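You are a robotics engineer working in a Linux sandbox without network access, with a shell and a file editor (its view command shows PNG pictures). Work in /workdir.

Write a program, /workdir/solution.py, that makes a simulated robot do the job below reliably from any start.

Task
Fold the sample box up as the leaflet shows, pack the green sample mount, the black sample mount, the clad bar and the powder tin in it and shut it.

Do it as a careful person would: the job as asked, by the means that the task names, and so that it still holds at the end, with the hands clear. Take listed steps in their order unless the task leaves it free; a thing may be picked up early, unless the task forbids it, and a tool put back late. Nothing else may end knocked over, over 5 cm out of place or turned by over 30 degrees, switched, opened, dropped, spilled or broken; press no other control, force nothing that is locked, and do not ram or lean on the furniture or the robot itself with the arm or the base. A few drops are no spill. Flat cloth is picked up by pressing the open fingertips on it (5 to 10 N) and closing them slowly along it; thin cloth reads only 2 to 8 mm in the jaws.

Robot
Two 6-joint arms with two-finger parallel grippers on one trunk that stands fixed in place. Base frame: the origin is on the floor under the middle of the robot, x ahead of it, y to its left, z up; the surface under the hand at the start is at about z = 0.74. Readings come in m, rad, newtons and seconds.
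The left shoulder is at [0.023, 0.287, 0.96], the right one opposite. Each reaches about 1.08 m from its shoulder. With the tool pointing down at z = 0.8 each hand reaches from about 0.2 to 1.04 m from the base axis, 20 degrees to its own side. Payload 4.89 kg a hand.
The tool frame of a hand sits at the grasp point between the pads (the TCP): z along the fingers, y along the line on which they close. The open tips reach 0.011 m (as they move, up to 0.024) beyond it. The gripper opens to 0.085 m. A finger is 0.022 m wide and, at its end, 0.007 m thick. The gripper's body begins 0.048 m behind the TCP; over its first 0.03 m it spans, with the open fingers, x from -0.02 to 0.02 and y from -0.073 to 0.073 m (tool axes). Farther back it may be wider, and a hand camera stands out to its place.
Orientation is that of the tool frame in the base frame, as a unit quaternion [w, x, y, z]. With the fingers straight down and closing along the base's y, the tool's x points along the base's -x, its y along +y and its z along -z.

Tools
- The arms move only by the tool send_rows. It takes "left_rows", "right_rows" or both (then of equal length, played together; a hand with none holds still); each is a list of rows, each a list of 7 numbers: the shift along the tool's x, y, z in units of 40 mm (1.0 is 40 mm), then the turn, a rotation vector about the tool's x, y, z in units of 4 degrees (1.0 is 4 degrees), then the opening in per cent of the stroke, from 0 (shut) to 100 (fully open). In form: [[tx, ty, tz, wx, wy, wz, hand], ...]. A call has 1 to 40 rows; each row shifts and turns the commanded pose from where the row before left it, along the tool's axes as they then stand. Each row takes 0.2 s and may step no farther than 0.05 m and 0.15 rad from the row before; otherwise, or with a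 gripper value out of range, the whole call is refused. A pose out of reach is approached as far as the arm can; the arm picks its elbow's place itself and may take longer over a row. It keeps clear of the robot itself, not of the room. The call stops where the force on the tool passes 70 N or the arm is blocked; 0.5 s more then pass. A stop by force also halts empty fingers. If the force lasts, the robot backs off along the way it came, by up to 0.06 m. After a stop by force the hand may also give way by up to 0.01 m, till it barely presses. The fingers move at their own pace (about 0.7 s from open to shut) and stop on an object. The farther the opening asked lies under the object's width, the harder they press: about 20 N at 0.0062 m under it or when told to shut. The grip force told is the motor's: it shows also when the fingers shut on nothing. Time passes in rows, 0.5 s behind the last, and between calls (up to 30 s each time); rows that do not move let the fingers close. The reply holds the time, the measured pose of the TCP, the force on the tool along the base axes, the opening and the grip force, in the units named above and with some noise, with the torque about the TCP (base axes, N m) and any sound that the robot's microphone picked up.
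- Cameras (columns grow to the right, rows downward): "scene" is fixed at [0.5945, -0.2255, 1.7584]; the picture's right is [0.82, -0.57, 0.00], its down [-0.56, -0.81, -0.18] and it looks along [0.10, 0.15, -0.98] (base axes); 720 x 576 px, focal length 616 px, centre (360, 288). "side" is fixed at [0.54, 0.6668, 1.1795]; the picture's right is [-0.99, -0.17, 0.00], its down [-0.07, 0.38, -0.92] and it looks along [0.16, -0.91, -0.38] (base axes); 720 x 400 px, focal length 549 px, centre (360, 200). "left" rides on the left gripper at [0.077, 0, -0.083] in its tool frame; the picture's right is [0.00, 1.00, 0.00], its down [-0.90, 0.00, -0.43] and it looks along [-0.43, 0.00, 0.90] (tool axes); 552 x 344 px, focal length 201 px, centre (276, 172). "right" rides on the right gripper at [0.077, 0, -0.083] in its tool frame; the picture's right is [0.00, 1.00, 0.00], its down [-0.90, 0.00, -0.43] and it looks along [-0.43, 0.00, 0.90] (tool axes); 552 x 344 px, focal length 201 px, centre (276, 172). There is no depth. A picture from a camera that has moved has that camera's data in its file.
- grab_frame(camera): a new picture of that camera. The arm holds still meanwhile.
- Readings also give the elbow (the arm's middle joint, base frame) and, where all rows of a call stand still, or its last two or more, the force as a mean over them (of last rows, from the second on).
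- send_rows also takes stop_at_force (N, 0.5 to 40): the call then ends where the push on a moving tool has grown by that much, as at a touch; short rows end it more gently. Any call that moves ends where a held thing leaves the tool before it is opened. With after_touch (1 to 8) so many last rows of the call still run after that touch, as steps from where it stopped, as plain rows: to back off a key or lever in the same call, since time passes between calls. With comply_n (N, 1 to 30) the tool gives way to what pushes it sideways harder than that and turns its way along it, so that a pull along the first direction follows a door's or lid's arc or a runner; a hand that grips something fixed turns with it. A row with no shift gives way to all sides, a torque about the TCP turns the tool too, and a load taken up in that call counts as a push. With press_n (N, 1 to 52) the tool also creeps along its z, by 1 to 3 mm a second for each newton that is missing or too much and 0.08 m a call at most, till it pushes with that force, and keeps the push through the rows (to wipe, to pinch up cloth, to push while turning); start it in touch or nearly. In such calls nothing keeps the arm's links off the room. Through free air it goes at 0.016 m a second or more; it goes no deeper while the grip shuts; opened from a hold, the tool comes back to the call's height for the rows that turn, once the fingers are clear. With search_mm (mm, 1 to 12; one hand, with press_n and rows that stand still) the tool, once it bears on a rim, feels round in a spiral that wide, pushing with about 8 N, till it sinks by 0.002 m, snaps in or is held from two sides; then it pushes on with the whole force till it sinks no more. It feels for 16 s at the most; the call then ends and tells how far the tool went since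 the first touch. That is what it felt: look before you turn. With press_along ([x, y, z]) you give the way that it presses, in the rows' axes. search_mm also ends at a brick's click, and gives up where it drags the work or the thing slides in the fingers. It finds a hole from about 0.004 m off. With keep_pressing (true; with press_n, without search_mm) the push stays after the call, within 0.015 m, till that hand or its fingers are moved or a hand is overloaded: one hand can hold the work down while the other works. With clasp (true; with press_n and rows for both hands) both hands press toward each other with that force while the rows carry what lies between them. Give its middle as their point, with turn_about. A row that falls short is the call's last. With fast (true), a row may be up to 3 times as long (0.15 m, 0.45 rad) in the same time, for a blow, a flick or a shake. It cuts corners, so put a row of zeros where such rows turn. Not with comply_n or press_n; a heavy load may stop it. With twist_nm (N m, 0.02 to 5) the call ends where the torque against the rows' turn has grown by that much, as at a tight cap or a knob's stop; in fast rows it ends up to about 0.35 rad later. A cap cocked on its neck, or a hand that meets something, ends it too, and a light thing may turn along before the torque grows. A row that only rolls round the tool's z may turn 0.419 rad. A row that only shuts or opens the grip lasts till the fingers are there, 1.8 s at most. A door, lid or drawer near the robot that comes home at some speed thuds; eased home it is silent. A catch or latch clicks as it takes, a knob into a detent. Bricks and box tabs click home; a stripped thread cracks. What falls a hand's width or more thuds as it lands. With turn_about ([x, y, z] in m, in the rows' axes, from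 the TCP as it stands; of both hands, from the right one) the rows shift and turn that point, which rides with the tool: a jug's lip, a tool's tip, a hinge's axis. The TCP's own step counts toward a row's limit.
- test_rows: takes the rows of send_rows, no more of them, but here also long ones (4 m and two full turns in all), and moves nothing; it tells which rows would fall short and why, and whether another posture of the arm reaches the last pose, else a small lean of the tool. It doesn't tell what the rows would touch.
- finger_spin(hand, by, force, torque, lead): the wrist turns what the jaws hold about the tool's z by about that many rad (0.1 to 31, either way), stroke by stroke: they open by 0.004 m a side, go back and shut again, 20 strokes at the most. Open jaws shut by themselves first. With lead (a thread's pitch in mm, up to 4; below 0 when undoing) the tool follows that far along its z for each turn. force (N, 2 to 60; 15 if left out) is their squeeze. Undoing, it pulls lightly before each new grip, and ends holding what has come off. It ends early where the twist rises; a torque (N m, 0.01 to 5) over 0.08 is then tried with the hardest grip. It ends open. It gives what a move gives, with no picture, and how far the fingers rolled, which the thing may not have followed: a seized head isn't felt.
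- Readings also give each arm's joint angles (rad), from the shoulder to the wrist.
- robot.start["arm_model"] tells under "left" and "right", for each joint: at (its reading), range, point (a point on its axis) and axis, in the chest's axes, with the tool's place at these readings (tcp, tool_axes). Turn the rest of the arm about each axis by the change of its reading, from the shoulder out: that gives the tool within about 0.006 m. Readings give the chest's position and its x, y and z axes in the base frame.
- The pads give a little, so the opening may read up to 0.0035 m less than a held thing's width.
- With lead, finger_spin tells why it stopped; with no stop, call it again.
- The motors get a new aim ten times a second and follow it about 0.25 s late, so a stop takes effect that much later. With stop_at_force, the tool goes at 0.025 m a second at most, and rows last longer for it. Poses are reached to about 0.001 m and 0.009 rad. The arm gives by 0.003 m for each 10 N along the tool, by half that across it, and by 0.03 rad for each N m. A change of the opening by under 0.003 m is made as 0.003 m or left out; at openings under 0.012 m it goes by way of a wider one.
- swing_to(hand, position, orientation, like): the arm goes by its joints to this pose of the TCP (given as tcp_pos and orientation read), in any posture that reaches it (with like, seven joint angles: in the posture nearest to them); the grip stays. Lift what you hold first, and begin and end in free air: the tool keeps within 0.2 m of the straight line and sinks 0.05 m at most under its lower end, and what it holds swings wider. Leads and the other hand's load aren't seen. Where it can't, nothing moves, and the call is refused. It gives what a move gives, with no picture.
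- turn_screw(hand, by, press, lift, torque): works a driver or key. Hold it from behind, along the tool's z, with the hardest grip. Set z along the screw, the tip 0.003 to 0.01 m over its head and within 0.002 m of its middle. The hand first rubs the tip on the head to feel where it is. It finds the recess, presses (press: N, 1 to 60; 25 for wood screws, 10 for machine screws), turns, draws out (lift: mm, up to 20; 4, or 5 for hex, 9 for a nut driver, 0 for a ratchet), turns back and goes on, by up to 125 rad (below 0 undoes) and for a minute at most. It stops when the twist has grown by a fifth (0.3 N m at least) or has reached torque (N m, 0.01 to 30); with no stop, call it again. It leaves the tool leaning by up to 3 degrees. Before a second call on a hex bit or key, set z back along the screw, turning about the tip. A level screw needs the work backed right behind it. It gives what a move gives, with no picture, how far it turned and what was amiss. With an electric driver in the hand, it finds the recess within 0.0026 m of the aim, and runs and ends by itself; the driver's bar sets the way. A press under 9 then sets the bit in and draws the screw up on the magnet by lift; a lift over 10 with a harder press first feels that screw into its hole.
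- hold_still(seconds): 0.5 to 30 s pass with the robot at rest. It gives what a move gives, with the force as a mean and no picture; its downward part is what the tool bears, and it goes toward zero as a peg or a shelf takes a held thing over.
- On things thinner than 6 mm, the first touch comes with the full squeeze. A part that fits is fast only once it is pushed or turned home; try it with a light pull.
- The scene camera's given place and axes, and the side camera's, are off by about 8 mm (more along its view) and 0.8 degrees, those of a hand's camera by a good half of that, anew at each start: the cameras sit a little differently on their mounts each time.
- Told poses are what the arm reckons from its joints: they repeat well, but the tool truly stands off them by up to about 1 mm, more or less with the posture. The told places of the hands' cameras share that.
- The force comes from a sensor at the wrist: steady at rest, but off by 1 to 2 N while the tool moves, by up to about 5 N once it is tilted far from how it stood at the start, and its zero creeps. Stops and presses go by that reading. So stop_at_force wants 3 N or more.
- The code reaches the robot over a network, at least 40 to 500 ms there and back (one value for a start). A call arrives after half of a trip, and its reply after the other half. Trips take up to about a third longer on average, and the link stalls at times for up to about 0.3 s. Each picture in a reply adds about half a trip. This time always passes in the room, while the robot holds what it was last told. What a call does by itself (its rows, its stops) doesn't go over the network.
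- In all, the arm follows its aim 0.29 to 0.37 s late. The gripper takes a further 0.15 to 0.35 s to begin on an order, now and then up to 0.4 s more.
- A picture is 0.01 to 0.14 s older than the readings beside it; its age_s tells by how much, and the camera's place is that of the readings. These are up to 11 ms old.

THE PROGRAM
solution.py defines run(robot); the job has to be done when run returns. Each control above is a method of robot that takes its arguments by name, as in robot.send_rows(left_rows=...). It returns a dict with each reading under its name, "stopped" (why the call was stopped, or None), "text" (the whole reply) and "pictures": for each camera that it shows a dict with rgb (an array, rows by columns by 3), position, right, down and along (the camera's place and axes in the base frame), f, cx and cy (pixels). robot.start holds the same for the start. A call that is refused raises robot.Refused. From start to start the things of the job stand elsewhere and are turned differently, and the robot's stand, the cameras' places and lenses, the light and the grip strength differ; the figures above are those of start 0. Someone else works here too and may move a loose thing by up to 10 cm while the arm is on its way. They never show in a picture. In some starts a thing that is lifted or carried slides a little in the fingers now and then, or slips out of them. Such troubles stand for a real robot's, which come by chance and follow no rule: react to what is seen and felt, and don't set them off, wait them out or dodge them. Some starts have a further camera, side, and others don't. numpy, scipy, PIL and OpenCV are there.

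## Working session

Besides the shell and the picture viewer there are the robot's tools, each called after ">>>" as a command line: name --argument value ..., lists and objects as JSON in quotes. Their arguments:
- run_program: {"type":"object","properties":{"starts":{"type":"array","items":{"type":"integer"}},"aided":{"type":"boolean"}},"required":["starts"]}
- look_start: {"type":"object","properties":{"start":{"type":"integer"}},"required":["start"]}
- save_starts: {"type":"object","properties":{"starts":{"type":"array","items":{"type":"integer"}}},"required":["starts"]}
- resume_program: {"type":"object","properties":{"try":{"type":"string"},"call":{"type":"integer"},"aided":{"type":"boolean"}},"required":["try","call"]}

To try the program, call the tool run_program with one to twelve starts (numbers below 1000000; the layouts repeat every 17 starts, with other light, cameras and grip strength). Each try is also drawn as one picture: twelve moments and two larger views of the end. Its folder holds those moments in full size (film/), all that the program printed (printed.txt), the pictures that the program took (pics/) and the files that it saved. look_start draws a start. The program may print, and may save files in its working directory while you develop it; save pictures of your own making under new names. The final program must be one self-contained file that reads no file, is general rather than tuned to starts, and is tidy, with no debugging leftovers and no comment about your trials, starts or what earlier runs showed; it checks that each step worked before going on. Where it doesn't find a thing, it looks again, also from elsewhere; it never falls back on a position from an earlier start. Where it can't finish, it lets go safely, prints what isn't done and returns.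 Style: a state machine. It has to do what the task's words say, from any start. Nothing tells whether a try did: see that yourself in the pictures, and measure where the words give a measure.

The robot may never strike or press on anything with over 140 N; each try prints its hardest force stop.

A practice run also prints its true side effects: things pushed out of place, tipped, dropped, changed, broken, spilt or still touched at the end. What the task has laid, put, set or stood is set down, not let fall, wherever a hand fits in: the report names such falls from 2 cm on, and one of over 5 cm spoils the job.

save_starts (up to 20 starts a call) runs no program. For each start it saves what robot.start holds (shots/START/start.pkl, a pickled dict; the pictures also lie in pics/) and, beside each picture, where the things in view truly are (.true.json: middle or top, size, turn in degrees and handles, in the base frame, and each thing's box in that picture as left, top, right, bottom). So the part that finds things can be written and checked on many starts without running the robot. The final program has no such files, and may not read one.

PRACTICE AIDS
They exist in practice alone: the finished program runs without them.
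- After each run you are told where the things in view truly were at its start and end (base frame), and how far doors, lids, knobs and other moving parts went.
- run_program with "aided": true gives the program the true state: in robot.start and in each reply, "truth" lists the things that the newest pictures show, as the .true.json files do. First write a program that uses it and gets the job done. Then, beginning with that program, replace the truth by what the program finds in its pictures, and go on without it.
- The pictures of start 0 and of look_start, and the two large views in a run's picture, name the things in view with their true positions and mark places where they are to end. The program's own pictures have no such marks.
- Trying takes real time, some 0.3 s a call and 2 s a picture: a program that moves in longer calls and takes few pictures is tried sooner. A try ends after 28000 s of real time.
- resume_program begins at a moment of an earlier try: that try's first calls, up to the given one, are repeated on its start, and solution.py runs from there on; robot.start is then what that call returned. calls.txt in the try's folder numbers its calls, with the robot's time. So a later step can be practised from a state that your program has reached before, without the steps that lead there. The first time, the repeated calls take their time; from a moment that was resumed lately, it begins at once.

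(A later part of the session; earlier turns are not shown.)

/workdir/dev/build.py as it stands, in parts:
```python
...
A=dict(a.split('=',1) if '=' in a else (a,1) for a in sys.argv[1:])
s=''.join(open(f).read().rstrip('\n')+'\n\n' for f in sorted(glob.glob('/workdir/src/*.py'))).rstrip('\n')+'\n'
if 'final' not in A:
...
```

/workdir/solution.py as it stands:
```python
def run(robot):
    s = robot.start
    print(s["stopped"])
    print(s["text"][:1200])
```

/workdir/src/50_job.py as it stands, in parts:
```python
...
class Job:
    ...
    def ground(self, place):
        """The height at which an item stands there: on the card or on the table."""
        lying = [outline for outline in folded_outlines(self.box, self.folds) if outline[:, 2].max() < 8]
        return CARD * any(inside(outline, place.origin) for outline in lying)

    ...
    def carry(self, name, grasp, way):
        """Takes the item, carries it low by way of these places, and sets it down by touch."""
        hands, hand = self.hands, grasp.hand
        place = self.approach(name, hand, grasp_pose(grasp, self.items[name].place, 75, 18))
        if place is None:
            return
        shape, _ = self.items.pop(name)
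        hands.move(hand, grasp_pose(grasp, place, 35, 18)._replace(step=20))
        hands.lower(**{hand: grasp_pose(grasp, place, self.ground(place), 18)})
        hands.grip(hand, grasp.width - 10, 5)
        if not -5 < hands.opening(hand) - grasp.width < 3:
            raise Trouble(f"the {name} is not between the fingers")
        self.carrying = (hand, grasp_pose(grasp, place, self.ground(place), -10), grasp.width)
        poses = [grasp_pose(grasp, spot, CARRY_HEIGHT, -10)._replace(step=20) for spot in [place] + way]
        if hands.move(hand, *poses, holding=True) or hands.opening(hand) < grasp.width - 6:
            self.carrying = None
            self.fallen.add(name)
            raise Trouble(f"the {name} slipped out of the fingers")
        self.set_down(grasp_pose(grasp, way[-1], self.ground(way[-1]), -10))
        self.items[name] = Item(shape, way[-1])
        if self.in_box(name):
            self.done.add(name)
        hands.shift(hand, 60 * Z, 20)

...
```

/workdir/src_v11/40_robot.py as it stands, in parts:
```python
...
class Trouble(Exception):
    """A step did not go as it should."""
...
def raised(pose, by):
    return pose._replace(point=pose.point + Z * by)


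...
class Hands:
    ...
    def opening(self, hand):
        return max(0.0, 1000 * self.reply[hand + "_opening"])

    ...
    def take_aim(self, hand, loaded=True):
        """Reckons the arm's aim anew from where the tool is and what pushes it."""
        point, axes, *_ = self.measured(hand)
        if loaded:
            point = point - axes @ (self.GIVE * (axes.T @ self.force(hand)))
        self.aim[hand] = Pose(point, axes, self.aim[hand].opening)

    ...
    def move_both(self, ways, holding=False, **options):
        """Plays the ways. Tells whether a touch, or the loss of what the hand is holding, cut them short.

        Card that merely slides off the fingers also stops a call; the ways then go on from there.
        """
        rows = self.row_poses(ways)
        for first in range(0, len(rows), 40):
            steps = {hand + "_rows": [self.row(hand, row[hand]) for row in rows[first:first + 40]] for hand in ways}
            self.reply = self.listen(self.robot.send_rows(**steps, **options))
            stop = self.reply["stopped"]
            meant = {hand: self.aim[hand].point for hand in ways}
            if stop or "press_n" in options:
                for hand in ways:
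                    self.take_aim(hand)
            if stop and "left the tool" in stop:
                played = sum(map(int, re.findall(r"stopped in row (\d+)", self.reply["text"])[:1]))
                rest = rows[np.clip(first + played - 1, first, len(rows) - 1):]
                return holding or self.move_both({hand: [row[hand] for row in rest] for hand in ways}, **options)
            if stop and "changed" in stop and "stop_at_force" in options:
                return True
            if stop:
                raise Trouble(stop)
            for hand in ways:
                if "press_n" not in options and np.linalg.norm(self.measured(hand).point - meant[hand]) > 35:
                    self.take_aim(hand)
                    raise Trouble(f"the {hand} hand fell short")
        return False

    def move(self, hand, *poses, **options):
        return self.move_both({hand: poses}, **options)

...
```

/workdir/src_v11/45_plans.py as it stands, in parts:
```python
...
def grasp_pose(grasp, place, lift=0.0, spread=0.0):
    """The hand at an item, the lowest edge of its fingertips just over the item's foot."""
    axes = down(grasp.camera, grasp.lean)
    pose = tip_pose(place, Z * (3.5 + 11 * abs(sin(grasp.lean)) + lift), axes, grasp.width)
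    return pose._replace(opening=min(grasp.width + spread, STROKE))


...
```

```bash
cd /workdir && cp dev/final_v11.py solution.py && md5sum solution.py && sed -n 1975,2035p solution.py && grep -n "fallen" solution.py && grep -rn "def set_down" src/ && sed -n 1735,1840p solution.py
```

```text
0757b1cfbb37fb4580ac9beee74695a4  solution.py
            self.expect(AJAR, SHUT, SPRUNG)
            hands.travel(self.headroom(), left=front(-110, 90), right=on_top(55, 40))
        hands.move_both({"left": [front(-110, 75), front(-95, 51)], "right": [on_top(72, 8)]})
        hands.move("left", front(-64, 51, 3))
        hands.move("right", on_top(80, 3))
        hands.move("left", front(-90, 56, 8))
        hands.move("right", on_top(85, 4), on_top(90, 4), on_top(93, 4), stop_at_force=15)
        is_home = hands.tip("right")[2] < 41
        if is_home:
            self.expect(SHUT, AJAR, SPRUNG)
            hands.wait(7)
        hands.shift("right", 12 * Z, 4)
        self.let_go()
        self.look(*HANDS)
        if is_home and 176 < self.slope() < 188 and min(self.folds[name] for name in AJAR) > 45:
            self.done.add("shut")

    # ------------------------------------------------------------ when something goes wrong

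    def free_hands(self):
        """Puts back what a hand carries, and lifts both hands off whatever they touch."""
        hands = self.hands
        if self.carrying:
            hand, origin, _ = self.carrying
            hands.take_aim(hand)
            now, over = hands.aim[hand], raised(origin, CARRY_HEIGHT)._replace(step=20)
            hands.move(hand, raised(now, over.point[2] - now.point[2]), over)
            self.set_down(origin)
        for hand in HANDS:
            hands.take_aim(hand)
            if hands.opening(hand) > 1.2:
                hands.grip(hand, min(hands.opening(hand) + 14, STROKE))
            hands.shift(hand, Z * max(0, 60 - hands.tip(hand)[2]), 6)
        self.holding = None

    def recover(self):
        """Takes the hands away and finds out afresh how the box and the items lie."""
        self.free_hands()
        self.hands.travel(200, **REST)
        if self.table is None:
            return
        scene = self.view("scene")
        place, self.folds, *_ = self.box_in(scene)
        self.box_moved(place)
        self.let_go()
        if self.visits[RECOVER] > 1:
            free = AJAR if "lock" in self.done else ["left side", "right side", *ears("left"), *ears("right"), *ROLLED]
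            self.guesses.append({name: self.folds[name] for name in free})
        self.look(*HANDS)
        self.map_table(scene)

    def withdraw(self):
        try:
            self.free_hands()
            self.hands.travel(200, **REST)
        except (Trouble, self.hands.robot.Refused) as trouble:
            print(f"The hands could not be taken all the way back: {trouble}")


def run(robot):
    Job(robot).run()
1160:        self.faint, self.fallen, self.sought, self.done = set(), set(), set(), set()
1260:        return [ITEMS[name]] + ITEMS[name].tumbled() * (name in self.fallen)
1709:        """Looks the table over for an item. A hand's camera tells from close by how a fallen one lies."""
1711:        if name in self.items and name in self.fallen and not self.packed(name):
1808:        """Sets an item down on the box's floor. One that has fallen in is taken up and set down anew."""
1857:            self.fallen.add(name)
src/50_job.py:763:    def set_down(self, pose):

    def set_aside(self, name):
        """Sets an item down where it is out of the way, if the fingers fit round it."""
        (shape, place), spot = self.items[name], self.parking_spot(name)
        goal = Place(spot[0], spot[1], place.yaw)
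        grasp = self.surroundings(name).choose([
            (grasp, grasp.hand, grasp_poses(grasp, place) + grasp_poses(grasp, goal),
             grasp_cost(grasp, place, self.box)) for grasp in grasps(shape, (0, 12, -12, 24, -24, 34, -34))])
        if grasp:
            self.carry(name, grasp, [goal])
        return grasp is not None

    def draw_out(self, name):
        """Draws an item into the open with shut fingertips pressed on its top. One that stands high tips over.

        Each new try presses harder and farther back, which brings down an item that leans on a wall.
        """
        hands, (shape, place), around = self.hands, self.items[name], self.surroundings(name)
        top, options = place.origin + Z * (self.ground(place) + shape.height), []
        is_high, tries = shape.height > UNDER_LID, np.clip(self.visits["pack", name] - 2, 0, 2)
        headings = (place.yaw + 90, place.yaw - 90) if is_high else range(0, 360, 30)
        for toward, hand, side, lean in product(headings, HANDS, (1, -1), (45, 20)):
            pull = (32 if self.in_box(name) else 70) * heading(toward)
            point = top + (3 if is_high else -6 * tries) * heading(toward)
            pose = tip_pose(TABLE, point, down(toward + 90 * side, lean, toward), 0, (0, 7 * side, 0))
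            room = around.table_room(place.origin + np.outer(np.linspace(0, 1, 11), pull))
            if room.min() > min(room[0], 18) - 3 and room[-1] > min(room[0], shape.width / 2) + 3:
                poses = [raised(pose, 60), pose, pose._replace(point=pose.point + pull)]
                cost = reach_cost(hand, place, self.box) - room[-1] / 2 - lean / 5
                options.append(((hand, pose, pull), hand, poses, cost))
        choice = around.choose(options)
        if choice is None:
            return False
        hand, pose, pull = choice
        found = self.approach(name, hand, raised(pose, 60))
        if found:
            del self.items[name]
            height = max(60, top[2] + 14)
            hands.lower(**{hand: pose._replace(point=pose.point + found.origin - top + height * Z)})
            if not hands.feel(hand, (12 - height) * Z):
                raise Trouble(f"the {name} is not under the fingers")
            hands.shift(hand, -(2 + 3 * tries) * Z)
            hands.shift(hand, pull, 6)
            hands.shift(hand, 50 * Z, 10)
        return True

    def slot(self, name):
        """The item's own place in the box or, if that is taken, the nearest free one."""
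        shape = self.items[name].shape
        spots = table_spots(2, (-64 + shape.width / 2, 69 - shape.width / 2),
                            (-76 + shape.length / 2, 77 - shape.length / 2))
        cost = np.linalg.norm(spots[:, :2] - PACKING[name], axis=1)
        rim = spots[:, None] + shape.rim(90)[0]
        for other in self.others(name):
            gap = np.linalg.norm(rim[:, :, None] - self.box.from_table(other.points(0, [0])), axis=3).min((1, 2))
            cost += 100 * np.maximum(6 - gap, 0)
        return self.box.to_table(spots[np.argmin(cost)])

    def packing_moves(self, name):
        """The ways of taking an item to its slot, as options to choose from. It comes in over a side."""
        (shape, place), (x, y, _) = self.items[name], self.slot(name)
        gate = self.box.to_table((-10, np.copysign(205, self.box.from_table(place.origin)[1]), 0))
        gate, foot = (place.origin, CARD) if self.in_box(name) else (gate, 0.0)
        for grasp in grasps(shape, [0]):
            for yaw in np.array((180, 90, 270)) - grasp.camera if shape.is_round else (90, 270):
                way = [Place(gate[0], gate[1], place.yaw), Place(gate[0], gate[1], self.box.yaw + yaw),
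                       Place(x, y, self.box.yaw + yaw)]
                poses = grasp_poses(grasp, place, foot) + [grasp_pose(grasp, way[-1], CARD, 9)]
                poses += [grasp_pose(grasp, spot, CARRY_HEIGHT) for spot in between(place, way[0], 2)]
                twist = abs(wrap(way[-1].yaw - place.yaw))
                yield (grasp, way), grasp.hand, poses, grasp_cost(grasp, place, self.box) + twist / 40

    def pack(self, name):
        """Sets an item down on the box's floor. One that has fallen in is taken up and set down anew."""
        if not self.pick_out(name) or self.packed(name):
            return
        too_high = self.items[name].shape.height > UNDER_LID
        choice = None if too_high else self.surroundings(name).choose(list(self.packing_moves(name)))
        if self.in_box(name) and self.visits["pack", name] > 9:
            self.done.add(name)
        elif choice:
            self.carry(name, *choice)
        elif too_high or self.in_box(name):
            self.dislodge(name, self.draw_out, self.set_aside)
        else:
            self.dislodge(name, self.set_aside, self.draw_out)

    def approach(self, name, hand, pose):
        """Brings the hand over an item and tells where that is, or None if it has to be looked for again.

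        An item that only the scene's camera finds, but twice in the same place, counts as being there.
        """
        shape, planned = self.items[name]
        self.hands.travel(175, **{hand: pose})
        self.hands.take_aim(hand, loaded=False)
        found = ItemFinder(self.view(hand), self.box, self.folds).near(self.items[name])
        if found:
            turned = (not shape.is_round) * ((found.place.yaw - planned.yaw + 90) % 180 - 90)
            return found.place._replace(yaw=planned.yaw + turned)
        if self.unconfirmed and np.linalg.norm(self.unconfirmed.origin - planned.origin) < 5:
            self.doubt(name)
            return planned
        self.unconfirmed = planned
        self.faint.discard(name)
        return None
```

```bash
cd /workdir && python3 - <<'EOF'
import glob
def sub(old, new):
    hits = [f for f in glob.glob('src/*.py') if old in open(f).read()]
    assert len(hits) == 1 and open(hits[0]).read().count(old) == 1, (old, hits)
    s = open(hits[0]).read().replace(old, new)
    open(hits[0], 'w').write(s)

sub('''            if stop and "left the tool" in stop:
''', '''            if self.lost_hold():
''')
sub('''    def move(self, hand, *poses, **options):
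''', '''    def lost_hold(self):
        """Whether the last move ended because something left the fingers."""
        return "left the tool" in (self.reply["stopped"] or "")

    def move(self, hand, *poses, **options):
''')
sub('''        self.carrying = (hand, grasp_pose(grasp, place, self.ground(place), -10), grasp.width)
        poses = [grasp_pose(grasp, spot, CARRY_HEIGHT, -10)._replace(step=20) for spot in [place] + way]
        if hands.move(hand, *poses, holding=True) or hands.opening(hand) < grasp.width - 6:
            self.carrying = None
            self.fallen.add(name)
            raise Trouble(f"the {name} slipped out of the fingers")
''', '''        self.carrying = Load(name, hand, grasp_pose(grasp, place, self.ground(place), -10), grasp.width)
        self.bring(*[grasp_pose(grasp, spot, CARRY_HEIGHT, -10)._replace(step=20) for spot in [place] + way])
''')
sub('''    def set_down(self, pose):
        """Lowers the held item until it stands, and opens the fingers."""
        hand, _, width = self.carrying
        if self.hands.move(hand, raised(pose, 14)._replace(step=5), stop_at_force=5):
            raise Trouble("the item came down on something")
''', '''    def bring(self, *poses, **options):
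        """Moves the held item and checks that it is still held. Tells whether it touched something."""
        name, hand, _, width = self.carrying
        touched = self.hands.move(hand, *poses, holding=True, **options)
        if self.hands.lost_hold() or self.hands.opening(hand) < width - 6:
            self.carrying = None
            self.fallen.add(name)
            raise Trouble(f"the {name} slipped out of the fingers")
        return touched

    def set_down(self, pose):
        """Lowers the held item until it stands, and opens the fingers."""
        name, hand, _, width = self.carrying
        if self.bring(raised(pose, 14)._replace(step=5), stop_at_force=5):
            raise Trouble(f"the {name} came down on something")
''')
sub('''            hand, origin, _ = self.carrying
            hands.take_aim(hand)
            now, over = hands.aim[hand], raised(origin, CARRY_HEIGHT)._replace(step=20)
            hands.move(hand, raised(now, over.point[2] - now.point[2]), over)
''', '''            _, hand, origin, _ = self.carrying
            hands.take_aim(hand)
            now, over = hands.aim[hand], raised(origin, CARRY_HEIGHT)._replace(step=20)
            self.bring(raised(now, over.point[2] - now.point[2]), over)
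''')
EOF
grep -n "namedtuple\|NamedTuple" src/*.py; grep -n "def take_aim" -A16 src/*.py; grep -n "def run" -A48 src/50_job.py | head -120; grep -n "self.reply\b" src/*.py
```

```text
src/10_head.py:8:from collections import Counter, namedtuple
src/10_head.py:72:class Place(namedtuple("Place", "x y yaw")):
src/20_box.py:5:Panel = namedtuple("Panel", "parent hinge way outline")
src/30_vision.py:96:Edges = namedtuple("Edges", "view index face kind pixel normal")
src/30_vision.py:162:Fit = namedtuple("Fit", "place folds match doubt")
src/30_vision.py:327:Table = namedtuple("Table", "front wall line")
src/30_vision.py:356:class Shape(namedtuple("Shape", "length width height mirror colour face")):
src/30_vision.py:391:class Item(namedtuple("Item", "shape place")):
src/40_robot.py:9:Pose = namedtuple("Pose", "point axes opening step", defaults=(0.0, 40.0))
src/45_plans.py:9:Grasp = namedtuple("Grasp", "hand width camera lean")
src/50_job.py:4:Hold = namedtuple("Hold", "hand x y camera lean toward force")
src/50_job.py:10:Crease = namedtuple("Crease", "hand hold length bend rest least")
src/50_job.py:19:Bend = namedtuple("Bend", "hand panel point come stages")
src/40_robot.py:143:    def take_aim(self, hand, loaded=True):
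src/40_robot.py-144-        """Reckons the arm's aim anew from where the tool is and what pushes it."""
src/40_robot.py-145-        point, axes, *_ = self.measured(hand)
src/40_robot.py-146-        if loaded:
src/40_robot.py-147-            point = point - axes @ (self.GIVE * (axes.T @ self.force(hand)))
src/40_robot.py-148-        self.aim[hand] = Pose(point, axes, self.aim[hand].opening)
src/40_robot.py-149-
src/40_robot.py-150-    def listen(self, reply):
src/40_robot.py-151-        self.clicks += sum(line.count("click") for line in reply["text"].split("\n") if "heard" in line)
src/40_robot.py-152-        return reply
src/40_robot.py-153-
src/40_robot.py-154-    def picture(self, camera):
src/40_robot.py-155-        return self.listen(self.robot.grab_frame(camera=camera))["pictures"][camera]
src/40_robot.py-156-
src/40_robot.py-157-    def wait(self, seconds):
src/40_robot.py-158-        self.reply = self.listen(self.robot.hold_still(seconds=seconds))
src/40_robot.py-159-
61:    def run(self):
62-        state = self.next_state()
63-        while state and self.visits[state] < self.TRIES.get(state[0], 4):
64-            self.visits[state] += 1
65-            try:
66-                getattr(self, state[0])(*state[1:])
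67-                state = self.next_state()
68-            except (Trouble, self.hands.robot.Refused) as trouble:
69-                print(f"{' '.join(state)}: {trouble}")
70-                if state != RECOVER:
71-                    state, self.visits[RECOVER] = RECOVER, 0
72-        self.withdraw()
73-        if state:
74-            print(f"Gave up at '{' '.join(state)}'. Not done: {', '.join(self.left_to_do())}.")
75-        else:
76-            print("The box is folded, packed and shut.")
77-
78-    def next_state(self):
79-        if self.table is None:
80-            return ("survey",)
81-        if "shut" in self.done:
82-            return None
83-        if self.missing():
84-            return ("find_items",)
85-        state = self.next_fold() or next((("pack", name) for name in ITEMS if not self.packed(name)), ("shut",))
86-        if state == ("shut",) and self.folds["flap"] < 80 and self.slope() < 110 and self.visits["squeeze_flap",] < 3:
87-            state = ("squeeze_flap",)
88-        if any(map(self.in_box, ITEMS)):
89-            return state
90-        if state[0] != "pack":
91-            room = self.room_needed()
92-            for name, item in self.items.items():
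93-                if room.distance(item.points()).min() < 4 and self.visits["park", name] < 4:
94-                    return ("park", name)
95-        return state if self.well_placed(state) else ("place", *state)
96-
97-    def next_fold(self):
98-        """The next step of the folding. A lid panel that was felt to bend twice counts, however it looks."""
99-        def creased(name):
100-            return self.folds[name] >= CREASES[name].least
101-
102-        if "lock" not in self.done:
103-            for side in ("right", "left"):
104-                if not creased(side + " side") and max(self.folds[ear] for ear in ears(side)) < 45:
105-                    return ("crease", side + " side")
106-            for side in ("left", "right"):
107-                if side not in self.done:
108-                    return ("turn_ears", side)
109-            return ("lock_front",) if self.folds["wall top"] > 35 else ("roll_front",)
--
938:def run(robot):
939-    Job(robot).run()
src/40_robot.py:119:        self.reply = robot.start
src/40_robot.py:125:        w, *xyz = self.reply[hand + "_orientation"]
src/40_robot.py:126:        return Pose(from_base(self.reply[hand + "_tcp_pos"]), Rotation.from_quat([*xyz, w]).as_matrix(),
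src/40_robot.py:130:        return max(0.0, 1000 * self.reply[hand + "_opening"])
src/40_robot.py:133:        return np.array(self.reply[hand + "_contact_force"])
src/40_robot.py:140:        angles = np.array(self.reply[hand + "_joint angles"])[Arm.JOINTS]
src/40_robot.py:158:        self.reply = self.listen(self.robot.hold_still(seconds=seconds))
src/40_robot.py:190:            self.reply = self.listen(self.robot.send_rows(**steps, **options))
src/40_robot.py:191:            stop = self.reply["stopped"]
src/40_robot.py:197:                played = sum(map(int, re.findall(r"stopped in row (\d+)", self.reply["text"])[:1]))
src/40_robot.py:212:        return "left the tool" in (self.reply["stopped"] or "")
```

```bash
cd /workdir && sed -n 1,40p src/50_job.py && grep -n "\bLoad\b\|def bring" src/*.py
```

```text
# ---------------------------------------------------------------- the job

Hold = namedtuple("Hold", "hand x y camera lean toward force")
HOLD_FLOOR = {hand: Hold(hand, 35, 45 * s, 90 * s, 12, 90 * s, 48) for hand, s in SIDE.items()}
HOLD_FRONT = {hand: Hold(hand, -32, 40 * s, 135 * s, 22, 140 * s, 30) for hand, s in SIDE.items()}
HOLD_LID = Hold("left", 150, 40, 90, 15, 135, 48)

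# A crease is made by bending a panel as far as `bend`; it then springs back to about `rest`.
Crease = namedtuple("Crease", "hand hold length bend rest least")
CREASES = {
    "right side": Crease("right", HOLD_FLOOR["left"], 39.5, 152, 90, 72),
    "left side": Crease("left", HOLD_FLOOR["right"], 39.5, 152, 90, 72),
    "right wing": Crease("right", HOLD_LID, 31.3, 70, 39, 27),
}

# A panel of the lid is pinched at a point, by fingers that come from a heading on the flat blank.
# It is then led through stages: the angles of the back wall, the lid and the panel, and a wait.
Bend = namedtuple("Bend", "hand panel point come stages")
BENDS = {
    "back wall": Bend("right", "right wing", (160, -102), -60, [
        (93, 0, 68, 7), (52, 0, 68, 0), (45, 50, 68, 5), (48, 27, 64, 0)]),
    "right wing": Bend("right", "right wing", (221, -105), -30, [(49, 27, 124, 7), (49, 27, 66, 0)]),
    "left wing": Bend("left", "left wing", (221, 105), 30, [(49, 27, 124, 7), (49, 27, 66, 0)]),
    "flap": Bend("right", "flap", (274, -28), -26, [(42, -6, 124, 7), (42, 12, 68, 0)]),
}
ROLLED = {"front wall": 53.0, "wall top": 58.0, "inner wall": 28.0}
LOCKED = {"front wall": 89.0, "wall top": 88.0, "inner wall": 93.0}
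SHUT = {"back wall": 90.0, "lid": 92.0, "flap": 90.0, "left wing": 88.0, "right wing": 88.0}
AJAR = {"back wall": 87.0, "lid": 80.0, "flap": 80.0, "left wing": 88.0, "right wing": 88.0}
SPRUNG = {"back wall": 52.0, "lid": 45.0, "flap": 98.0, "left wing": 66.0, "right wing": 66.0}
RECOVER = ("recover",)


def ears(side):
    return [side + " back ear", side + " front ear"]


def on_lid(back, lid, along, inward):
    """The x and z of a point that lies along the lid and inward of it, in box coordinates."""
src/50_job.py:751:        self.carrying = Load(name, hand, grasp_pose(grasp, place, self.ground(place), -10), grasp.width)
src/50_job.py:759:    def bring(self, *poses, **options):
```

```bash
cd /workdir && python3 - <<'EOF'
f='src/50_job.py'
s=open(f).read()
s=s.replace('''RECOVER = ("recover",)
''','''Load = namedtuple("Load", "name hand origin width")
RECOVER = ("recover",)
''',1)
open(f,'w').write(s)
EOF
python3 dev/build.py final && python3 -m py_compile solution.py && (python3 -m pyflakes solution.py 2>/dev/null; true) && awk 'length>120' solution.py | wc -l && cp solution.py dev/final_v12.py && rm -rf src_v12 && cp -r src src_v12 && diff dev/final_v11.py solution.py; md5sum solution.py
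```

```text
0
900c900
<             if stop and "left the tool" in stop:
---
>             if self.lost_hold():
913a914,917
>     def lost_hold(self):
>         """Whether the last move ended because something left the fingers."""
>         return "left the tool" in (self.reply["stopped"] or "")
> 
1133a1138
> Load = namedtuple("Load", "name hand origin width")
1853,1858c1858,1859
<         self.carrying = (hand, grasp_pose(grasp, place, self.ground(place), -10), grasp.width)
<         poses = [grasp_pose(grasp, spot, CARRY_HEIGHT, -10)._replace(step=20) for spot in [place] + way]
<         if hands.move(hand, *poses, holding=True) or hands.opening(hand) < grasp.width - 6:
<             self.carrying = None
<             self.fallen.add(name)
<             raise Trouble(f"the {name} slipped out of the fingers")
---
>         self.carrying = Load(name, hand, grasp_pose(grasp, place, self.ground(place), -10), grasp.width)
>         self.bring(*[grasp_pose(grasp, spot, CARRY_HEIGHT, -10)._replace(step=20) for spot in [place] + way])
1864a1866,1875
>     def bring(self, *poses, **options):
>         """Moves the held item and checks that it is still held. Tells whether it touched something."""
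>         name, hand, _, width = self.carrying
>         touched = self.hands.move(hand, *poses, holding=True, **options)
>         if self.hands.lost_hold() or self.hands.opening(hand) < width - 6:
>             self.carrying = None
>             self.fallen.add(name)
>             raise Trouble(f"the {name} slipped out of the fingers")
>         return touched
> 
1867,1869c1878,1880
<         hand, _, width = self.carrying
<         if self.hands.move(hand, raised(pose, 14)._replace(step=5), stop_at_force=5):
<             raise Trouble("the item came down on something")
---
>         name, hand, _, width = self.carrying
>         if self.bring(raised(pose, 14)._replace(step=5), stop_at_force=5):
>             raise Trouble(f"the {name} came down on something")
1998c2009
<             hand, origin, _ = self.carrying
---
>             _, hand, origin, _ = self.carrying
2001c2012
<             hands.move(hand, raised(now, over.point[2] - now.point[2]), over)
---
>             self.bring(raised(now, over.point[2] - now.point[2]), over)
133a5cf5a9eca351c4ede1c092fb2395  solution.py
```

>>> run_program --starts '[266,277,278,279,280,281,282,283,284,285,286,287]'

```text
start 266: the program ran to its end; ended at 1090 s after 486 calls; force stops 0; side effects: none; picture: runs/093_start266/film.png
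truly, at the start (base frame, m): sample box middle [0.579, -0.287, 0.742], turned -104.0 degrees; green sample mount middle [0.566, -0.004, 0.75], turned 153.0 degrees; sample box inside top [0.58, -0.288, 0.743], turned -104.0 degrees; black sample mount middle [0.468, -0.082, 0.75], turned -112.0 degrees; clad bar middle [0.634, -0.481, 0.749], turned -104.0 degrees; powder tin middle [0.769, -0.435, 0.755], turned -49.0 degrees; sample box left front ear middle [0.512, -0.156, 0.742], turned to -0.0 degrees (shut 90.0, open 0.0); sample box left side middle [0.606, -0.18, 0.742], turned to -0.0 degrees (shut 90.0, open 0.0); outer cone middle [0.63, 0.215, 0.876], turned -90.0 degrees; scrap tray middle [0.71, 0.06, 0.752], turned -90.0 degrees; union nut middle [0.63, 0.215, 0.839], turned -90.0 degrees; sample box left back ear middle [0.699, -0.204, 0.742], turned to 0.0 degrees (shut 90.0, open 0.0); sample box front wall middle [0.485, -0.263, 0.742], turned to 0.0 degrees (shut 90.0, open 0.0); sample box right front ear middle [0.457, -0.37, 0.741], turned to 0.0 degrees (shut 90.0, open 0.0); sample box wall top middle [0.463, -0.258, 0.742], turned to 0.0 degrees (shut 90.0, open 0.0); sample box inner wall middle [0.441, -0.252, 0.742], turned to 0.0 degrees (shut 90.0, open 0.0)
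truly, at the end (base frame, m): sample box middle [0.516, -0.177, 0.741], turned -85.0 degrees; green sample mount middle [0.487, -0.146, 0.753], turned 158.0 degrees; sample box inside top [0.518, -0.176, 0.743], turned -85.0 degrees; black sample mount middle [0.543, -0.14, 0.753], turned -106.0 degrees; clad bar middle [0.551, -0.207, 0.752], turned -85.0 degrees; powder tin middle [0.498, -0.209, 0.755], turned -45.0 degrees; sample box right front ear middle [0.449, -0.251, 0.761], turned to 89.5 degrees (shut 90.0, open 0.0); sample box wall top middle [0.443, -0.183, 0.78], turned to 91.1 degrees (shut 90.0, open 0.0); sample box front wall middle [0.44, -0.184, 0.761], turned to 89.2 degrees (shut 90.0, open 0.0); sample box inner wall middle [0.447, -0.183, 0.761], turned to 87.9 degrees (shut 90.0, open 0.0); sample box lid flap middle [0.453, -0.182, 0.759], turned to 99.3 degrees (shut 90.0, open 0.0); sample box right side middle [0.525, -0.268, 0.761], turned to 89.6 degrees (shut 90.0, open 0.0); sample box right lid wing middle [0.527, -0.264, 0.763], turned to 87.1 degrees (shut 90.0, open 0.0); sample box lid middle [0.521, -0.176, 0.777], turned to 91.8 degrees (shut 90.0, open 0.0); sample box left front ear middle [0.437, -0.116, 0.761], turned to 89.5 degrees (shut 90.0, open 0.0); burnt lens middle [0.6, 0.355, 0.748], turned -90.0 degrees
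truly, parts that move: sample box left front ear turns from 90 (shut) to 0 (open) degrees: -0 at the start, -44.3 to 153.4 on the way, 89.5 at the end; sample box left side turns from 90 (shut) to 0 (open) degrees: -0 at the start, -0.2 to 150.3 on the way, 89.5 at the end; sample box left back ear turns from 90 (shut) to 0 (open) degrees: 0 at the start, -44.3 to 153.9 on the way, 90 at the end; sample box front wall turns from 90 (shut) to 0 (open) degrees: 0 at the start, 0 to 90.7 on the way, 89.2 at the end; sample box right front ear turns from 90 (shut) to 0 (open) degrees: 0 at the start, -46.1 to 153 on the way, 89.5 at the end; sample box wall top turns from 90 (shut) to 0 (open) degrees: 0 at the start, -0.5 to 98.5 on the way, 91.1 at the end; sample box inner wall turns from 90 (shut) to 0 (open) degrees: 0 at the start, -0.6 to 108.4 on the way, 87.9 at the end; sample box right side turns from 90 (shut) to 0 (open) degrees: 0 at the start, -0.1 to 150.8 on the way, 89.6 at the end
The box is folded, packed and shut.

start 277: the program ran to its end; ended at 1068 s after 483 calls; force stops 0; side effects: none; picture: runs/093_start277/film.png
truly, at the start (base frame, m): sample box middle [0.685, -0.215, 0.742], turned -109.0 degrees; green sample mount middle [0.681, 0.153, 0.75], turned 27.0 degrees; sample box inside top [0.687, -0.215, 0.743], turned -109.0 degrees; black sample mount middle [0.825, -0.027, 0.75], turned -129.0 degrees; clad bar middle [0.57, -0.438, 0.749], turned 141.0 degrees; powder tin middle [0.808, -0.469, 0.752], turned 65.0 degrees; sample box left front ear middle [0.629, -0.078, 0.742], turned to -0.0 degrees (shut 90.0, open 0.0); sample box right front ear middle [0.557, -0.287, 0.742], turned to -0.0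 degrees (shut 90.0, open 0.0); sample box left side middle [0.722, -0.11, 0.742], turned to -0.0 degrees (shut 90.0, open 0.0); outer cone middle [0.73, 0.315, 0.876], turned -90.0 degrees; sample box inner wall middle [0.551, -0.168, 0.742], turned to 0.0 degrees (shut 90.0, open 0.0); sample box wall top middle [0.573, -0.176, 0.742], turned to 0.0 degrees (shut 90.0, open 0.0); sample box front wall middle [0.594, -0.183, 0.742], turned to -0.0 degrees (shut 90.0, open 0.0); scrap tray middle [0.81, 0.16, 0.752], turned -90.0 degrees; sample box right side middle [0.649, -0.32, 0.742], turned to -0.0 degrees (shut 90.0, open 0.0); union nut middle [0.73, 0.315, 0.839], turned -90.0 degrees
truly, at the end (base frame, m): sample box middle [0.591, -0.145, 0.741], turned -85.0 degrees; green sample mount middle [0.563, -0.113, 0.753], turned 32.0 degrees; sample box inside top [0.592, -0.145, 0.743], turned -85.0 degrees; black sample mount middle [0.616, -0.108, 0.753], turned -124.0 degrees; clad bar middle [0.626, -0.174, 0.752], turned 94.0 degrees; powder tin middle [0.57, -0.179, 0.755], turned 69.0 degrees; sample box right front ear middle [0.523, -0.218, 0.761], turned to 89.5 degrees (shut 90.0, open 0.0); sample box wall top middle [0.517, -0.151, 0.78], turned to 90.3 degrees (shut 90.0, open 0.0); sample box front wall middle [0.514, -0.151, 0.761], turned to 89.2 degrees (shut 90.0, open 0.0); sample box inner wall middle [0.521, -0.151, 0.761], turned to 88.7 degrees (shut 90.0, open 0.0); sample box lid flap middle [0.527, -0.15, 0.759], turned to 97.7 degrees (shut 90.0, open 0.0); sample box right side middle [0.598, -0.236, 0.761], turned to 89.5 degrees (shut 90.0, open 0.0); sample box right lid wing middle [0.6, -0.232, 0.762], turned to 87.1 degrees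 (shut 90.0, open 0.0); sample box left front ear middle [0.512, -0.084, 0.761], turned to 89.5 degrees (shut 90.0, open 0.0); sample box lid middle [0.595, -0.145, 0.777], turned to 92.0 degrees (shut 90.0, open 0.0); outer cone middle [0.73, 0.315, 0.876], turned -90.0 degrees
truly, parts that move: sample box left front ear turns from 90 (shut) to 0 (open) degrees: -0 at the start, -41.1 to 153 on the way, 89.5 at the end; sample box right front ear turns from 90 (shut) to 0 (open) degrees: -0 at the start, -45.8 to 150.6 on the way, 89.5 at the end; sample box left side turns from 90 (shut) to 0 (open) degrees: -0 at the start, -0.1 to 149.5 on the way, 89.4 at the end; sample box inner wall turns from 90 (shut) to 0 (open) degrees: 0 at the start, 0 to 109.3 on the way, 88.7 at the end; sample box wall top turns from 90 (shut) to 0 (open) degrees: 0 at the start, -0.2 to 98.3 on the way, 90.3 at the end; sample box front wall turns from 90 (shut) to 0 (open) degrees: -0 at the start, -0 to 90.7 on the way, 89.2 at the end; sample box right side turns from 90 (shut) to 0 (open) degrees: -0 at the start, -0.1 to 150.7 on the way, 89.5 at the end; sample box back wall turns from 90 (shut) to 0 (open) degrees: -0.1 at the start, -0.3 to 90.6 on the way, 90.6 at the end
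The box is folded, packed and shut.

start 278: the program ran to its end; ended at 1033 s after 471 calls; force stops 0; side effects: none; picture: runs/093_start278/film.png
truly, at the start (base frame, m): sample box middle [0.663, -0.213, 0.741], turned -69.0 degrees; green sample mount middle [0.594, 0.042, 0.75], turned 85.0 degrees; sample box inside top [0.664, -0.212, 0.743], turned -69.0 degrees; black sample mount middle [0.682, 0.036, 0.75], turned -111.0 degrees; clad bar middle [0.732, -0.418, 0.749], turned 112.0 degrees; powder tin middle [0.63, -0.446, 0.752], turned 78.0 degrees; sample box right front ear middle [0.612, -0.352, 0.741], turned to 0.0 degrees (shut 90.0, open 0.0); sample box right side middle [0.703, -0.317, 0.741], turned to 0.0 degrees (shut 90.0, open 0.0); sample box inner wall middle [0.531, -0.265, 0.741], turned to 0.0 degrees (shut 90.0, open 0.0); sample box wall top middle [0.552, -0.257, 0.741], turned to -0.0 degrees (shut 90.0, open 0.0); sample box front wall middle [0.573, -0.248, 0.741], turned to -0.0 degrees (shut 90.0, open 0.0); outer cone middle [0.73, 0.265, 0.876], turned -90.0 degrees; union nut middle [0.73, 0.265, 0.839], turned -90.0 degrees; sample box right back ear middle [0.792, -0.281, 0.741], turned to 0.0 degrees (shut 90.0, open 0.0); sample box left side middle [0.622, -0.11, 0.741], turned to 0.0 degrees (shut 90.0, open 0.0); sample box left back ear middle [0.711, -0.075, 0.741], turned to 0.0 degrees (shut 90.0, open 0.0)
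truly, at the end (base frame, m): sample box middle [0.593, -0.154, 0.741], turned -83.0 degrees; green sample mount middle [0.564, -0.123, 0.753], turned 91.0 degrees; sample box inside top [0.594, -0.154, 0.743], turned -83.0 degrees; black sample mount middle [0.618, -0.117, 0.753], turned -104.0 degrees; clad bar middle [0.629, -0.184, 0.752], turned 96.0 degrees; powder tin middle [0.574, -0.188, 0.755], turned 85.0 degrees; sample box right front ear middle [0.527, -0.229, 0.761], turned to 89.5 degrees (shut 90.0, open 0.0); sample box wall top middle [0.52, -0.162, 0.78], turned to 91.2 degrees (shut 90.0, open 0.0); sample box front wall middle [0.516, -0.163, 0.761], turned to 89.2 degrees (shut 90.0, open 0.0); sample box inner wall middle [0.523, -0.162, 0.761], turned to 87.8 degrees (shut 90.0, open 0.0); sample box lid flap middle [0.529, -0.161, 0.76], turned to 98.4 degrees (shut 90.0, open 0.0); sample box right side middle [0.603, -0.245, 0.761], turned to 89.4 degrees (shut 90.0, open 0.0); sample box right lid wing middle [0.605, -0.241, 0.763], turned to 87.1 degrees (shut 90.0, open 0.0); sample box left front ear middle [0.512, -0.095, 0.761], turned to 89.5 degrees (shut 90.0, open 0.0); sample box lid middle [0.597, -0.153, 0.777], turned to 91.7 degrees (shut 90.0, open 0.0); outer cone middle [0.73, 0.265, 0.876], turned -90.0 degrees
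truly, parts that move: sample box right front ear turns from 90 (shut) to 0 (open) degrees: 0 at the start, -44.5 to 152.3 on the way, 89.5 at the end; sample box right side turns from 90 (shut) to 0 (open) degrees: 0 at the start, 0 to 150.4 on the way, 89.4 at the end; sample box inner wall turns from 90 (shut) to 0 (open) degrees: 0 at the start, -0.2 to 109.3 on the way, 87.8 at the end; sample box wall top turns from 90 (shut) to 0 (open) degrees: -0 at the start, -0.5 to 98.6 on the way, 91.2 at the end; sample box front wall turns from 90 (shut) to 0 (open) degrees: -0 at the start, -0 to 90.8 on the way, 89.2 at the end; sample box right back ear turns from 90 (shut) to 0 (open) degrees: 0 at the start, -44.5 to 152 on the way, 90 at the end; sample box left side turns from 90 (shut) to 0 (open) degrees: 0 at the start, -0.1 to 148.8 on the way, 89.2 at the end; sample box left back ear turns from 90 (shut) to 0 (open) degrees: 0 at the start, -38.1 to 153.9 on the way, 90 at the end
The box is folded, packed and shut.

start 279: the program ran to its end; ended at 1028 s after 451 calls; force stops 0; side effects: none; picture: runs/093_start279/film.png
truly, at the start (base frame, m): sample box middle [0.62, -0.109, 0.741], turned -117.0 degrees; green sample mount middle [0.599, 0.182, 0.75], turned -162.0 degrees; sample box inside top [0.621, -0.11, 0.743], turned -117.0 degrees; black sample mount middle [0.584, 0.111, 0.75], turned -168.0 degrees; clad bar middle [0.467, -0.339, 0.749], turned 64.0 degrees; powder tin middle [0.492, -0.478, 0.752], turned -54.0 degrees; scrap tray middle [0.71, 0.16, 0.752], turned -90.0 degrees; outer cone middle [0.63, 0.315, 0.876], turned -90.0 degrees; sample box left front ear middle [0.584, 0.034, 0.741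], turned to 0.0 degrees (shut 90.0, open 0.0); sample box left side middle [0.671, -0.01, 0.741], turned to 0.0 degrees (shut 90.0, open 0.0); union nut middle [0.63, 0.315, 0.839], turned -90.0 degrees; sample box left back ear middle [0.755, -0.054, 0.741], turned to 0.0 degrees (shut 90.0, open 0.0); sample box right side middle [0.568, -0.208, 0.741], turned to 0.0 degrees (shut 90.0, open 0.0); sample box right front ear middle [0.482, -0.163, 0.741], turned to 0.0 degrees (shut 90.0, open 0.0); sample box front wall middle [0.534, -0.065, 0.741], turned to -0.0 degrees (shut 90.0, open 0.0); sample box wall top middle [0.514, -0.054, 0.741], turned to 0.0 degrees (shut 90.0, open 0.0)
truly, at the end (base frame, m): sample box middle [0.523, -0.135, 0.741], turned -89.0 degrees; green sample mount middle [0.496, -0.102, 0.753], turned -161.0 degrees; sample box inside top [0.525, -0.135, 0.743], turned -89.0 degrees; black sample mount middle [0.552, -0.1, 0.753], turned -166.0 degrees; clad bar middle [0.556, -0.167, 0.752], turned 91.0 degrees; powder tin middle [0.501, -0.169, 0.755], turned -53.0 degrees; sample box right front ear middle [0.451, -0.204, 0.761], turned to 89.5 degrees (shut 90.0, open 0.0); outer cone middle [0.63, 0.315, 0.876], turned -90.0 degrees; sample box wall top middle [0.45, -0.137, 0.78], turned to 90.4 degrees (shut 90.0, open 0.0); sample box right side middle [0.525, -0.227, 0.761], turned to 89.6 degrees (shut 90.0, open 0.0); union nut middle [0.63, 0.315, 0.839], turned -90.0 degrees; sample box right lid wing middle [0.528, -0.223, 0.763], turned to 87.1 degrees (shut 90.0, open 0.0); sample box front wall middle [0.447, -0.137, 0.761], turned to 89.2 degrees (shut 90.0, open 0.0); sample box inner wall middle [0.454, -0.137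, 0.761], turned to 88.6 degrees (shut 90.0, open 0.0); sample box lid flap middle [0.459, -0.137, 0.76], turned to 97.0 degrees (shut 90.0, open 0.0); burnt lens middle [0.6, 0.455, 0.748], turned -90.0 degrees
truly, parts that move: sample box left front ear turns from 90 (shut) to 0 (open) degrees: 0 at the start, -35.3 to 154 on the way, 89.5 at the end; sample box left side turns from 90 (shut) to 0 (open) degrees: 0 at the start, -0.1 to 148.1 on the way, 89.2 at the end; sample box left back ear turns from 90 (shut) to 0 (open) degrees: 0 at the start, -35.3 to 154.8 on the way, 90 at the end; sample box right side turns from 90 (shut) to 0 (open) degrees: 0 at the start, -0.1 to 150.5 on the way, 89.6 at the end; sample box right front ear turns from 90 (shut) to 0 (open) degrees: 0 at the start, -45 to 153.1 on the way, 89.5 at the end; sample box front wall turns from 90 (shut) to 0 (open) degrees: -0 at the start, -0 to 90.8 on the way, 89.2 at the end; sample box wall top turns from 90 (shut) to 0 (open) degrees: 0 at the start, 0 to 98.5 on the way, 90.4 at the end; sample box right back ear turns from 90 (shut) to 0 (open) degrees: 0 at the start, -45 to 153 on the way, 90 at the end
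The box is folded, packed and shut.

start 280: the program ran to its end; ended at 1083 s after 466 calls; force stops 0; side effects: none; picture: runs/093_start280/film.png
truly, at the start (base frame, m): sample box middle [0.57, -0.135, 0.741], turned -77.0 degrees; green sample mount middle [0.594, 0.137, 0.75], turned -100.0 degrees; sample box inside top [0.572, -0.134, 0.743], turned -77.0 degrees; black sample mount middle [0.541, 0.054, 0.75], turned -107.0 degrees; clad bar middle [0.534, -0.432, 0.749], turned -110.0 degrees; powder tin middle [0.74, -0.37, 0.752], turned -47.0 degrees; outer cone middle [0.63, 0.315, 0.876], turned -90.0 degrees; union nut middle [0.63, 0.315, 0.839], turned -90.0 degrees; scrap tray middle [0.71, 0.16, 0.752], turned -90.0 degrees; sample box left back ear middle [0.638, -0.005, 0.741], turned to 0.0 degrees (shut 90.0, open 0.0); sample box left lid wing middle [0.732, 0.008, 0.741], turned to 0.0 degrees (shut 90.0, open 0.0); sample box left side middle [0.545, -0.027, 0.741], turned to 0.0 degrees (shut 90.0, open 0.0); sample box right side middle [0.596, -0.243, 0.741], turned to 0.0 degrees (shut 90.0, open 0.0); sample box right front ear middle [0.501, -0.265, 0.741], turned to 0.0 degrees (shut 90.0, open 0.0); sample box right back ear middle [0.689, -0.221, 0.741], turned to 0.0 degrees (shut 90.0, open 0.0); sample box back wall middle [0.664, -0.113, 0.741], turned to -0.0 degrees (shut 90.0, open 0.0)
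truly, at the end (base frame, m): sample box middle [0.517, -0.143, 0.741], turned -84.0 degrees; green sample mount middle [0.488, -0.114, 0.753], turned -94.0 degrees; sample box inside top [0.519, -0.143, 0.743], turned -84.0 degrees; black sample mount middle [0.542, -0.109, 0.753], turned -89.0 degrees; clad bar middle [0.553, -0.175, 0.752], turned -83.0 degrees; powder tin middle [0.498, -0.181, 0.755], turned -40.0 degrees; sample box right front ear middle [0.451, -0.218, 0.761], turned to 89.5 degrees (shut 90.0, open 0.0); sample box wall top middle [0.444, -0.151, 0.78], turned to 91.0 degrees (shut 90.0, open 0.0); outer cone middle [0.63, 0.315, 0.876], turned -90.0 degrees; sample box front wall middle [0.441, -0.151, 0.761], turned to 89.2 degrees (shut 90.0, open 0.0); sample box right side middle [0.527, -0.235, 0.761], turned to 89.5 degrees (shut 90.0, open 0.0); sample box inner wall middle [0.448, -0.15, 0.761], turned to 88.0 degrees (shut 90.0, open 0.0); sample box right lid wing middle [0.529, -0.23, 0.762], turned to 87.1 degrees (shut 90.0, open 0.0); sample box lid flap middle [0.454, -0.15, 0.758], turned to 97.3 degrees (shut 90.0, open 0.0); union nut middle [0.63, 0.315, 0.839], turned -90.0 degrees; burnt lens middle [0.6, 0.455, 0.748], turned -90.0 degrees
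truly, parts that move: sample box left back ear turns from 90 (shut) to 0 (open) degrees: 0 at the start, -42.4 to 153.2 on the way, 90 at the end; sample box left lid wing turns from 90 (shut) to 0 (open) degrees: 0 at the start, 0 to 123.1 on the way, 87.1 at the end; sample box left side turns from 90 (shut) to 0 (open) degrees: 0 at the start, -0.1 to 149.9 on the way, 89.4 at the end; sample box right side turns from 90 (shut) to 0 (open) degrees: 0 at the start, -0.1 to 150.9 on the way, 89.5 at the end; sample box right front ear turns from 90 (shut) to 0 (open) degrees: 0 at the start, -46.7 to 155.6 on the way, 89.5 at the end; sample box right back ear turns from 90 (shut) to 0 (open) degrees: 0 at the start, -46.6 to 153.9 on the way, 90 at the end; sample box back wall turns from 90 (shut) to 0 (open) degrees: -0 at the start, -0.3 to 86.6 on the way, 86.6 at the end; sample box inner wall turns from 90 (shut) to 0 (open) degrees: 0 at the start, -0.2 to 108.9 on the way, 88 at the end
The box is folded, packed and shut.

start 281: the program ran to its end; ended at 1116 s after 447 calls; force stops 0; side effects: none; picture: runs/093_start281/film.png
truly, at the start (base frame, m): sample box middle [0.664, -0.183, 0.741], turned -120.0 degrees; green sample mount middle [0.681, 0.134, 0.75], turned 155.0 degrees; sample box inside top [0.665, -0.184, 0.743], turned -120.0 degrees; black sample mount middle [0.72, 0.017, 0.75], turned 121.0 degrees; clad bar middle [0.636, -0.487, 0.749], turned 34.0 degrees; powder tin middle [0.598, -0.375, 0.752], turned 55.0 degrees; outer cone middle [0.73, 0.315, 0.876], turned -90.0 degrees; union nut middle [0.73, 0.315, 0.839], turned -90.0 degrees; scrap tray middle [0.81, 0.16, 0.752], turned -90.0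 degrees; sample box left front ear middle [0.634, -0.039, 0.741], turned to 0.0 degrees (shut 90.0, open 0.0); sample box left side middle [0.719, -0.086, 0.741], turned to 0.0 degrees (shut 90.0, open 0.0); sample box right front ear middle [0.524, -0.231, 0.741], turned to 0.0 degrees (shut 90.0, open 0.0); sample box right side middle [0.609, -0.28, 0.741], turned to 0.0 degrees (shut 90.0, open 0.0); sample box inner wall middle [0.541, -0.113, 0.741], turned to 0.0 degrees (shut 90.0, open 0.0); sample box wall top middle [0.56, -0.124, 0.741], turned to 0.0 degrees (shut 90.0, open 0.0); sample box front wall middle [0.58, -0.136, 0.741], turned to -0.0 degrees (shut 90.0, open 0.0)
truly, at the end (base frame, m): sample box middle [0.595, -0.14, 0.741], turned -89.0 degrees; green sample mount middle [0.57, -0.106, 0.753], turned 156.0 degrees; sample box inside top [0.597, -0.14, 0.743], turned -89.0 degrees; black sample mount middle [0.623, -0.105, 0.753], turned 123.0 degrees; clad bar middle [0.627, -0.174, 0.752], turned 91.0 degrees; powder tin middle [0.572, -0.172, 0.755], turned 56.0 degrees; sample box right front ear middle [0.523, -0.209, 0.761], turned to 89.5 degrees (shut 90.0, open 0.0); sample box wall top middle [0.522, -0.141, 0.78], turned to 92.7 degrees (shut 90.0, open 0.0); sample box front wall middle [0.518, -0.141, 0.761], turned to 89.2 degrees (shut 90.0, open 0.0); sample box inner wall middle [0.525, -0.141, 0.761], turned to 86.2 degrees (shut 90.0, open 0.0); sample box lid flap middle [0.532, -0.141, 0.758], turned to 98.6 degrees (shut 90.0, open 0.0); sample box right side middle [0.597, -0.231, 0.761], turned to 89.5 degrees (shut 90.0, open 0.0); sample box right lid wing middle [0.6, -0.227, 0.762], turned to 87.1 degrees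 (shut 90.0, open 0.0); sample box lid middle [0.6, -0.139, 0.777], turned to 92.2 degrees (shut 90.0, open 0.0); outer cone middle [0.73, 0.315, 0.876], turned -90.0 degrees; sample box left front ear middle [0.52, -0.074, 0.761], turned to 89.5 degrees (shut 90.0, open 0.0)
truly, parts that move: sample box left front ear turns from 90 (shut) to 0 (open) degrees: 0 at the start, -43 to 153 on the way, 89.5 at the end; sample box left side turns from 90 (shut) to 0 (open) degrees: 0 at the start, -0.1 to 150 on the way, 89.4 at the end; sample box right front ear turns from 90 (shut) to 0 (open) degrees: 0 at the start, -46.5 to 152.7 on the way, 89.5 at the end; sample box right side turns from 90 (shut) to 0 (open) degrees: 0 at the start, -0.1 to 150.9 on the way, 89.5 at the end; sample box inner wall turns from 90 (shut) to 0 (open) degrees: 0 at the start, 0 to 108.7 on the way, 86.2 at the end; sample box wall top turns from 90 (shut) to 0 (open) degrees: 0 at the start, -0.3 to 98.6 on the way, 92.7 at the end; sample box front wall turns from 90 (shut) to 0 (open) degrees: -0 at the start, -0 to 90.7 on the way, 89.2 at the end; sample box back wall turns from 90 (shut) to 0 (open) degrees: -0 at the start, -0.3 to 90.6 on the way, 90.6 at the end
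The box is folded, packed and shut.

start 282: the program ran to its end; ended at 1100 s after 462 calls; force stops 0; side effects: none; picture: runs/093_start282/film.png
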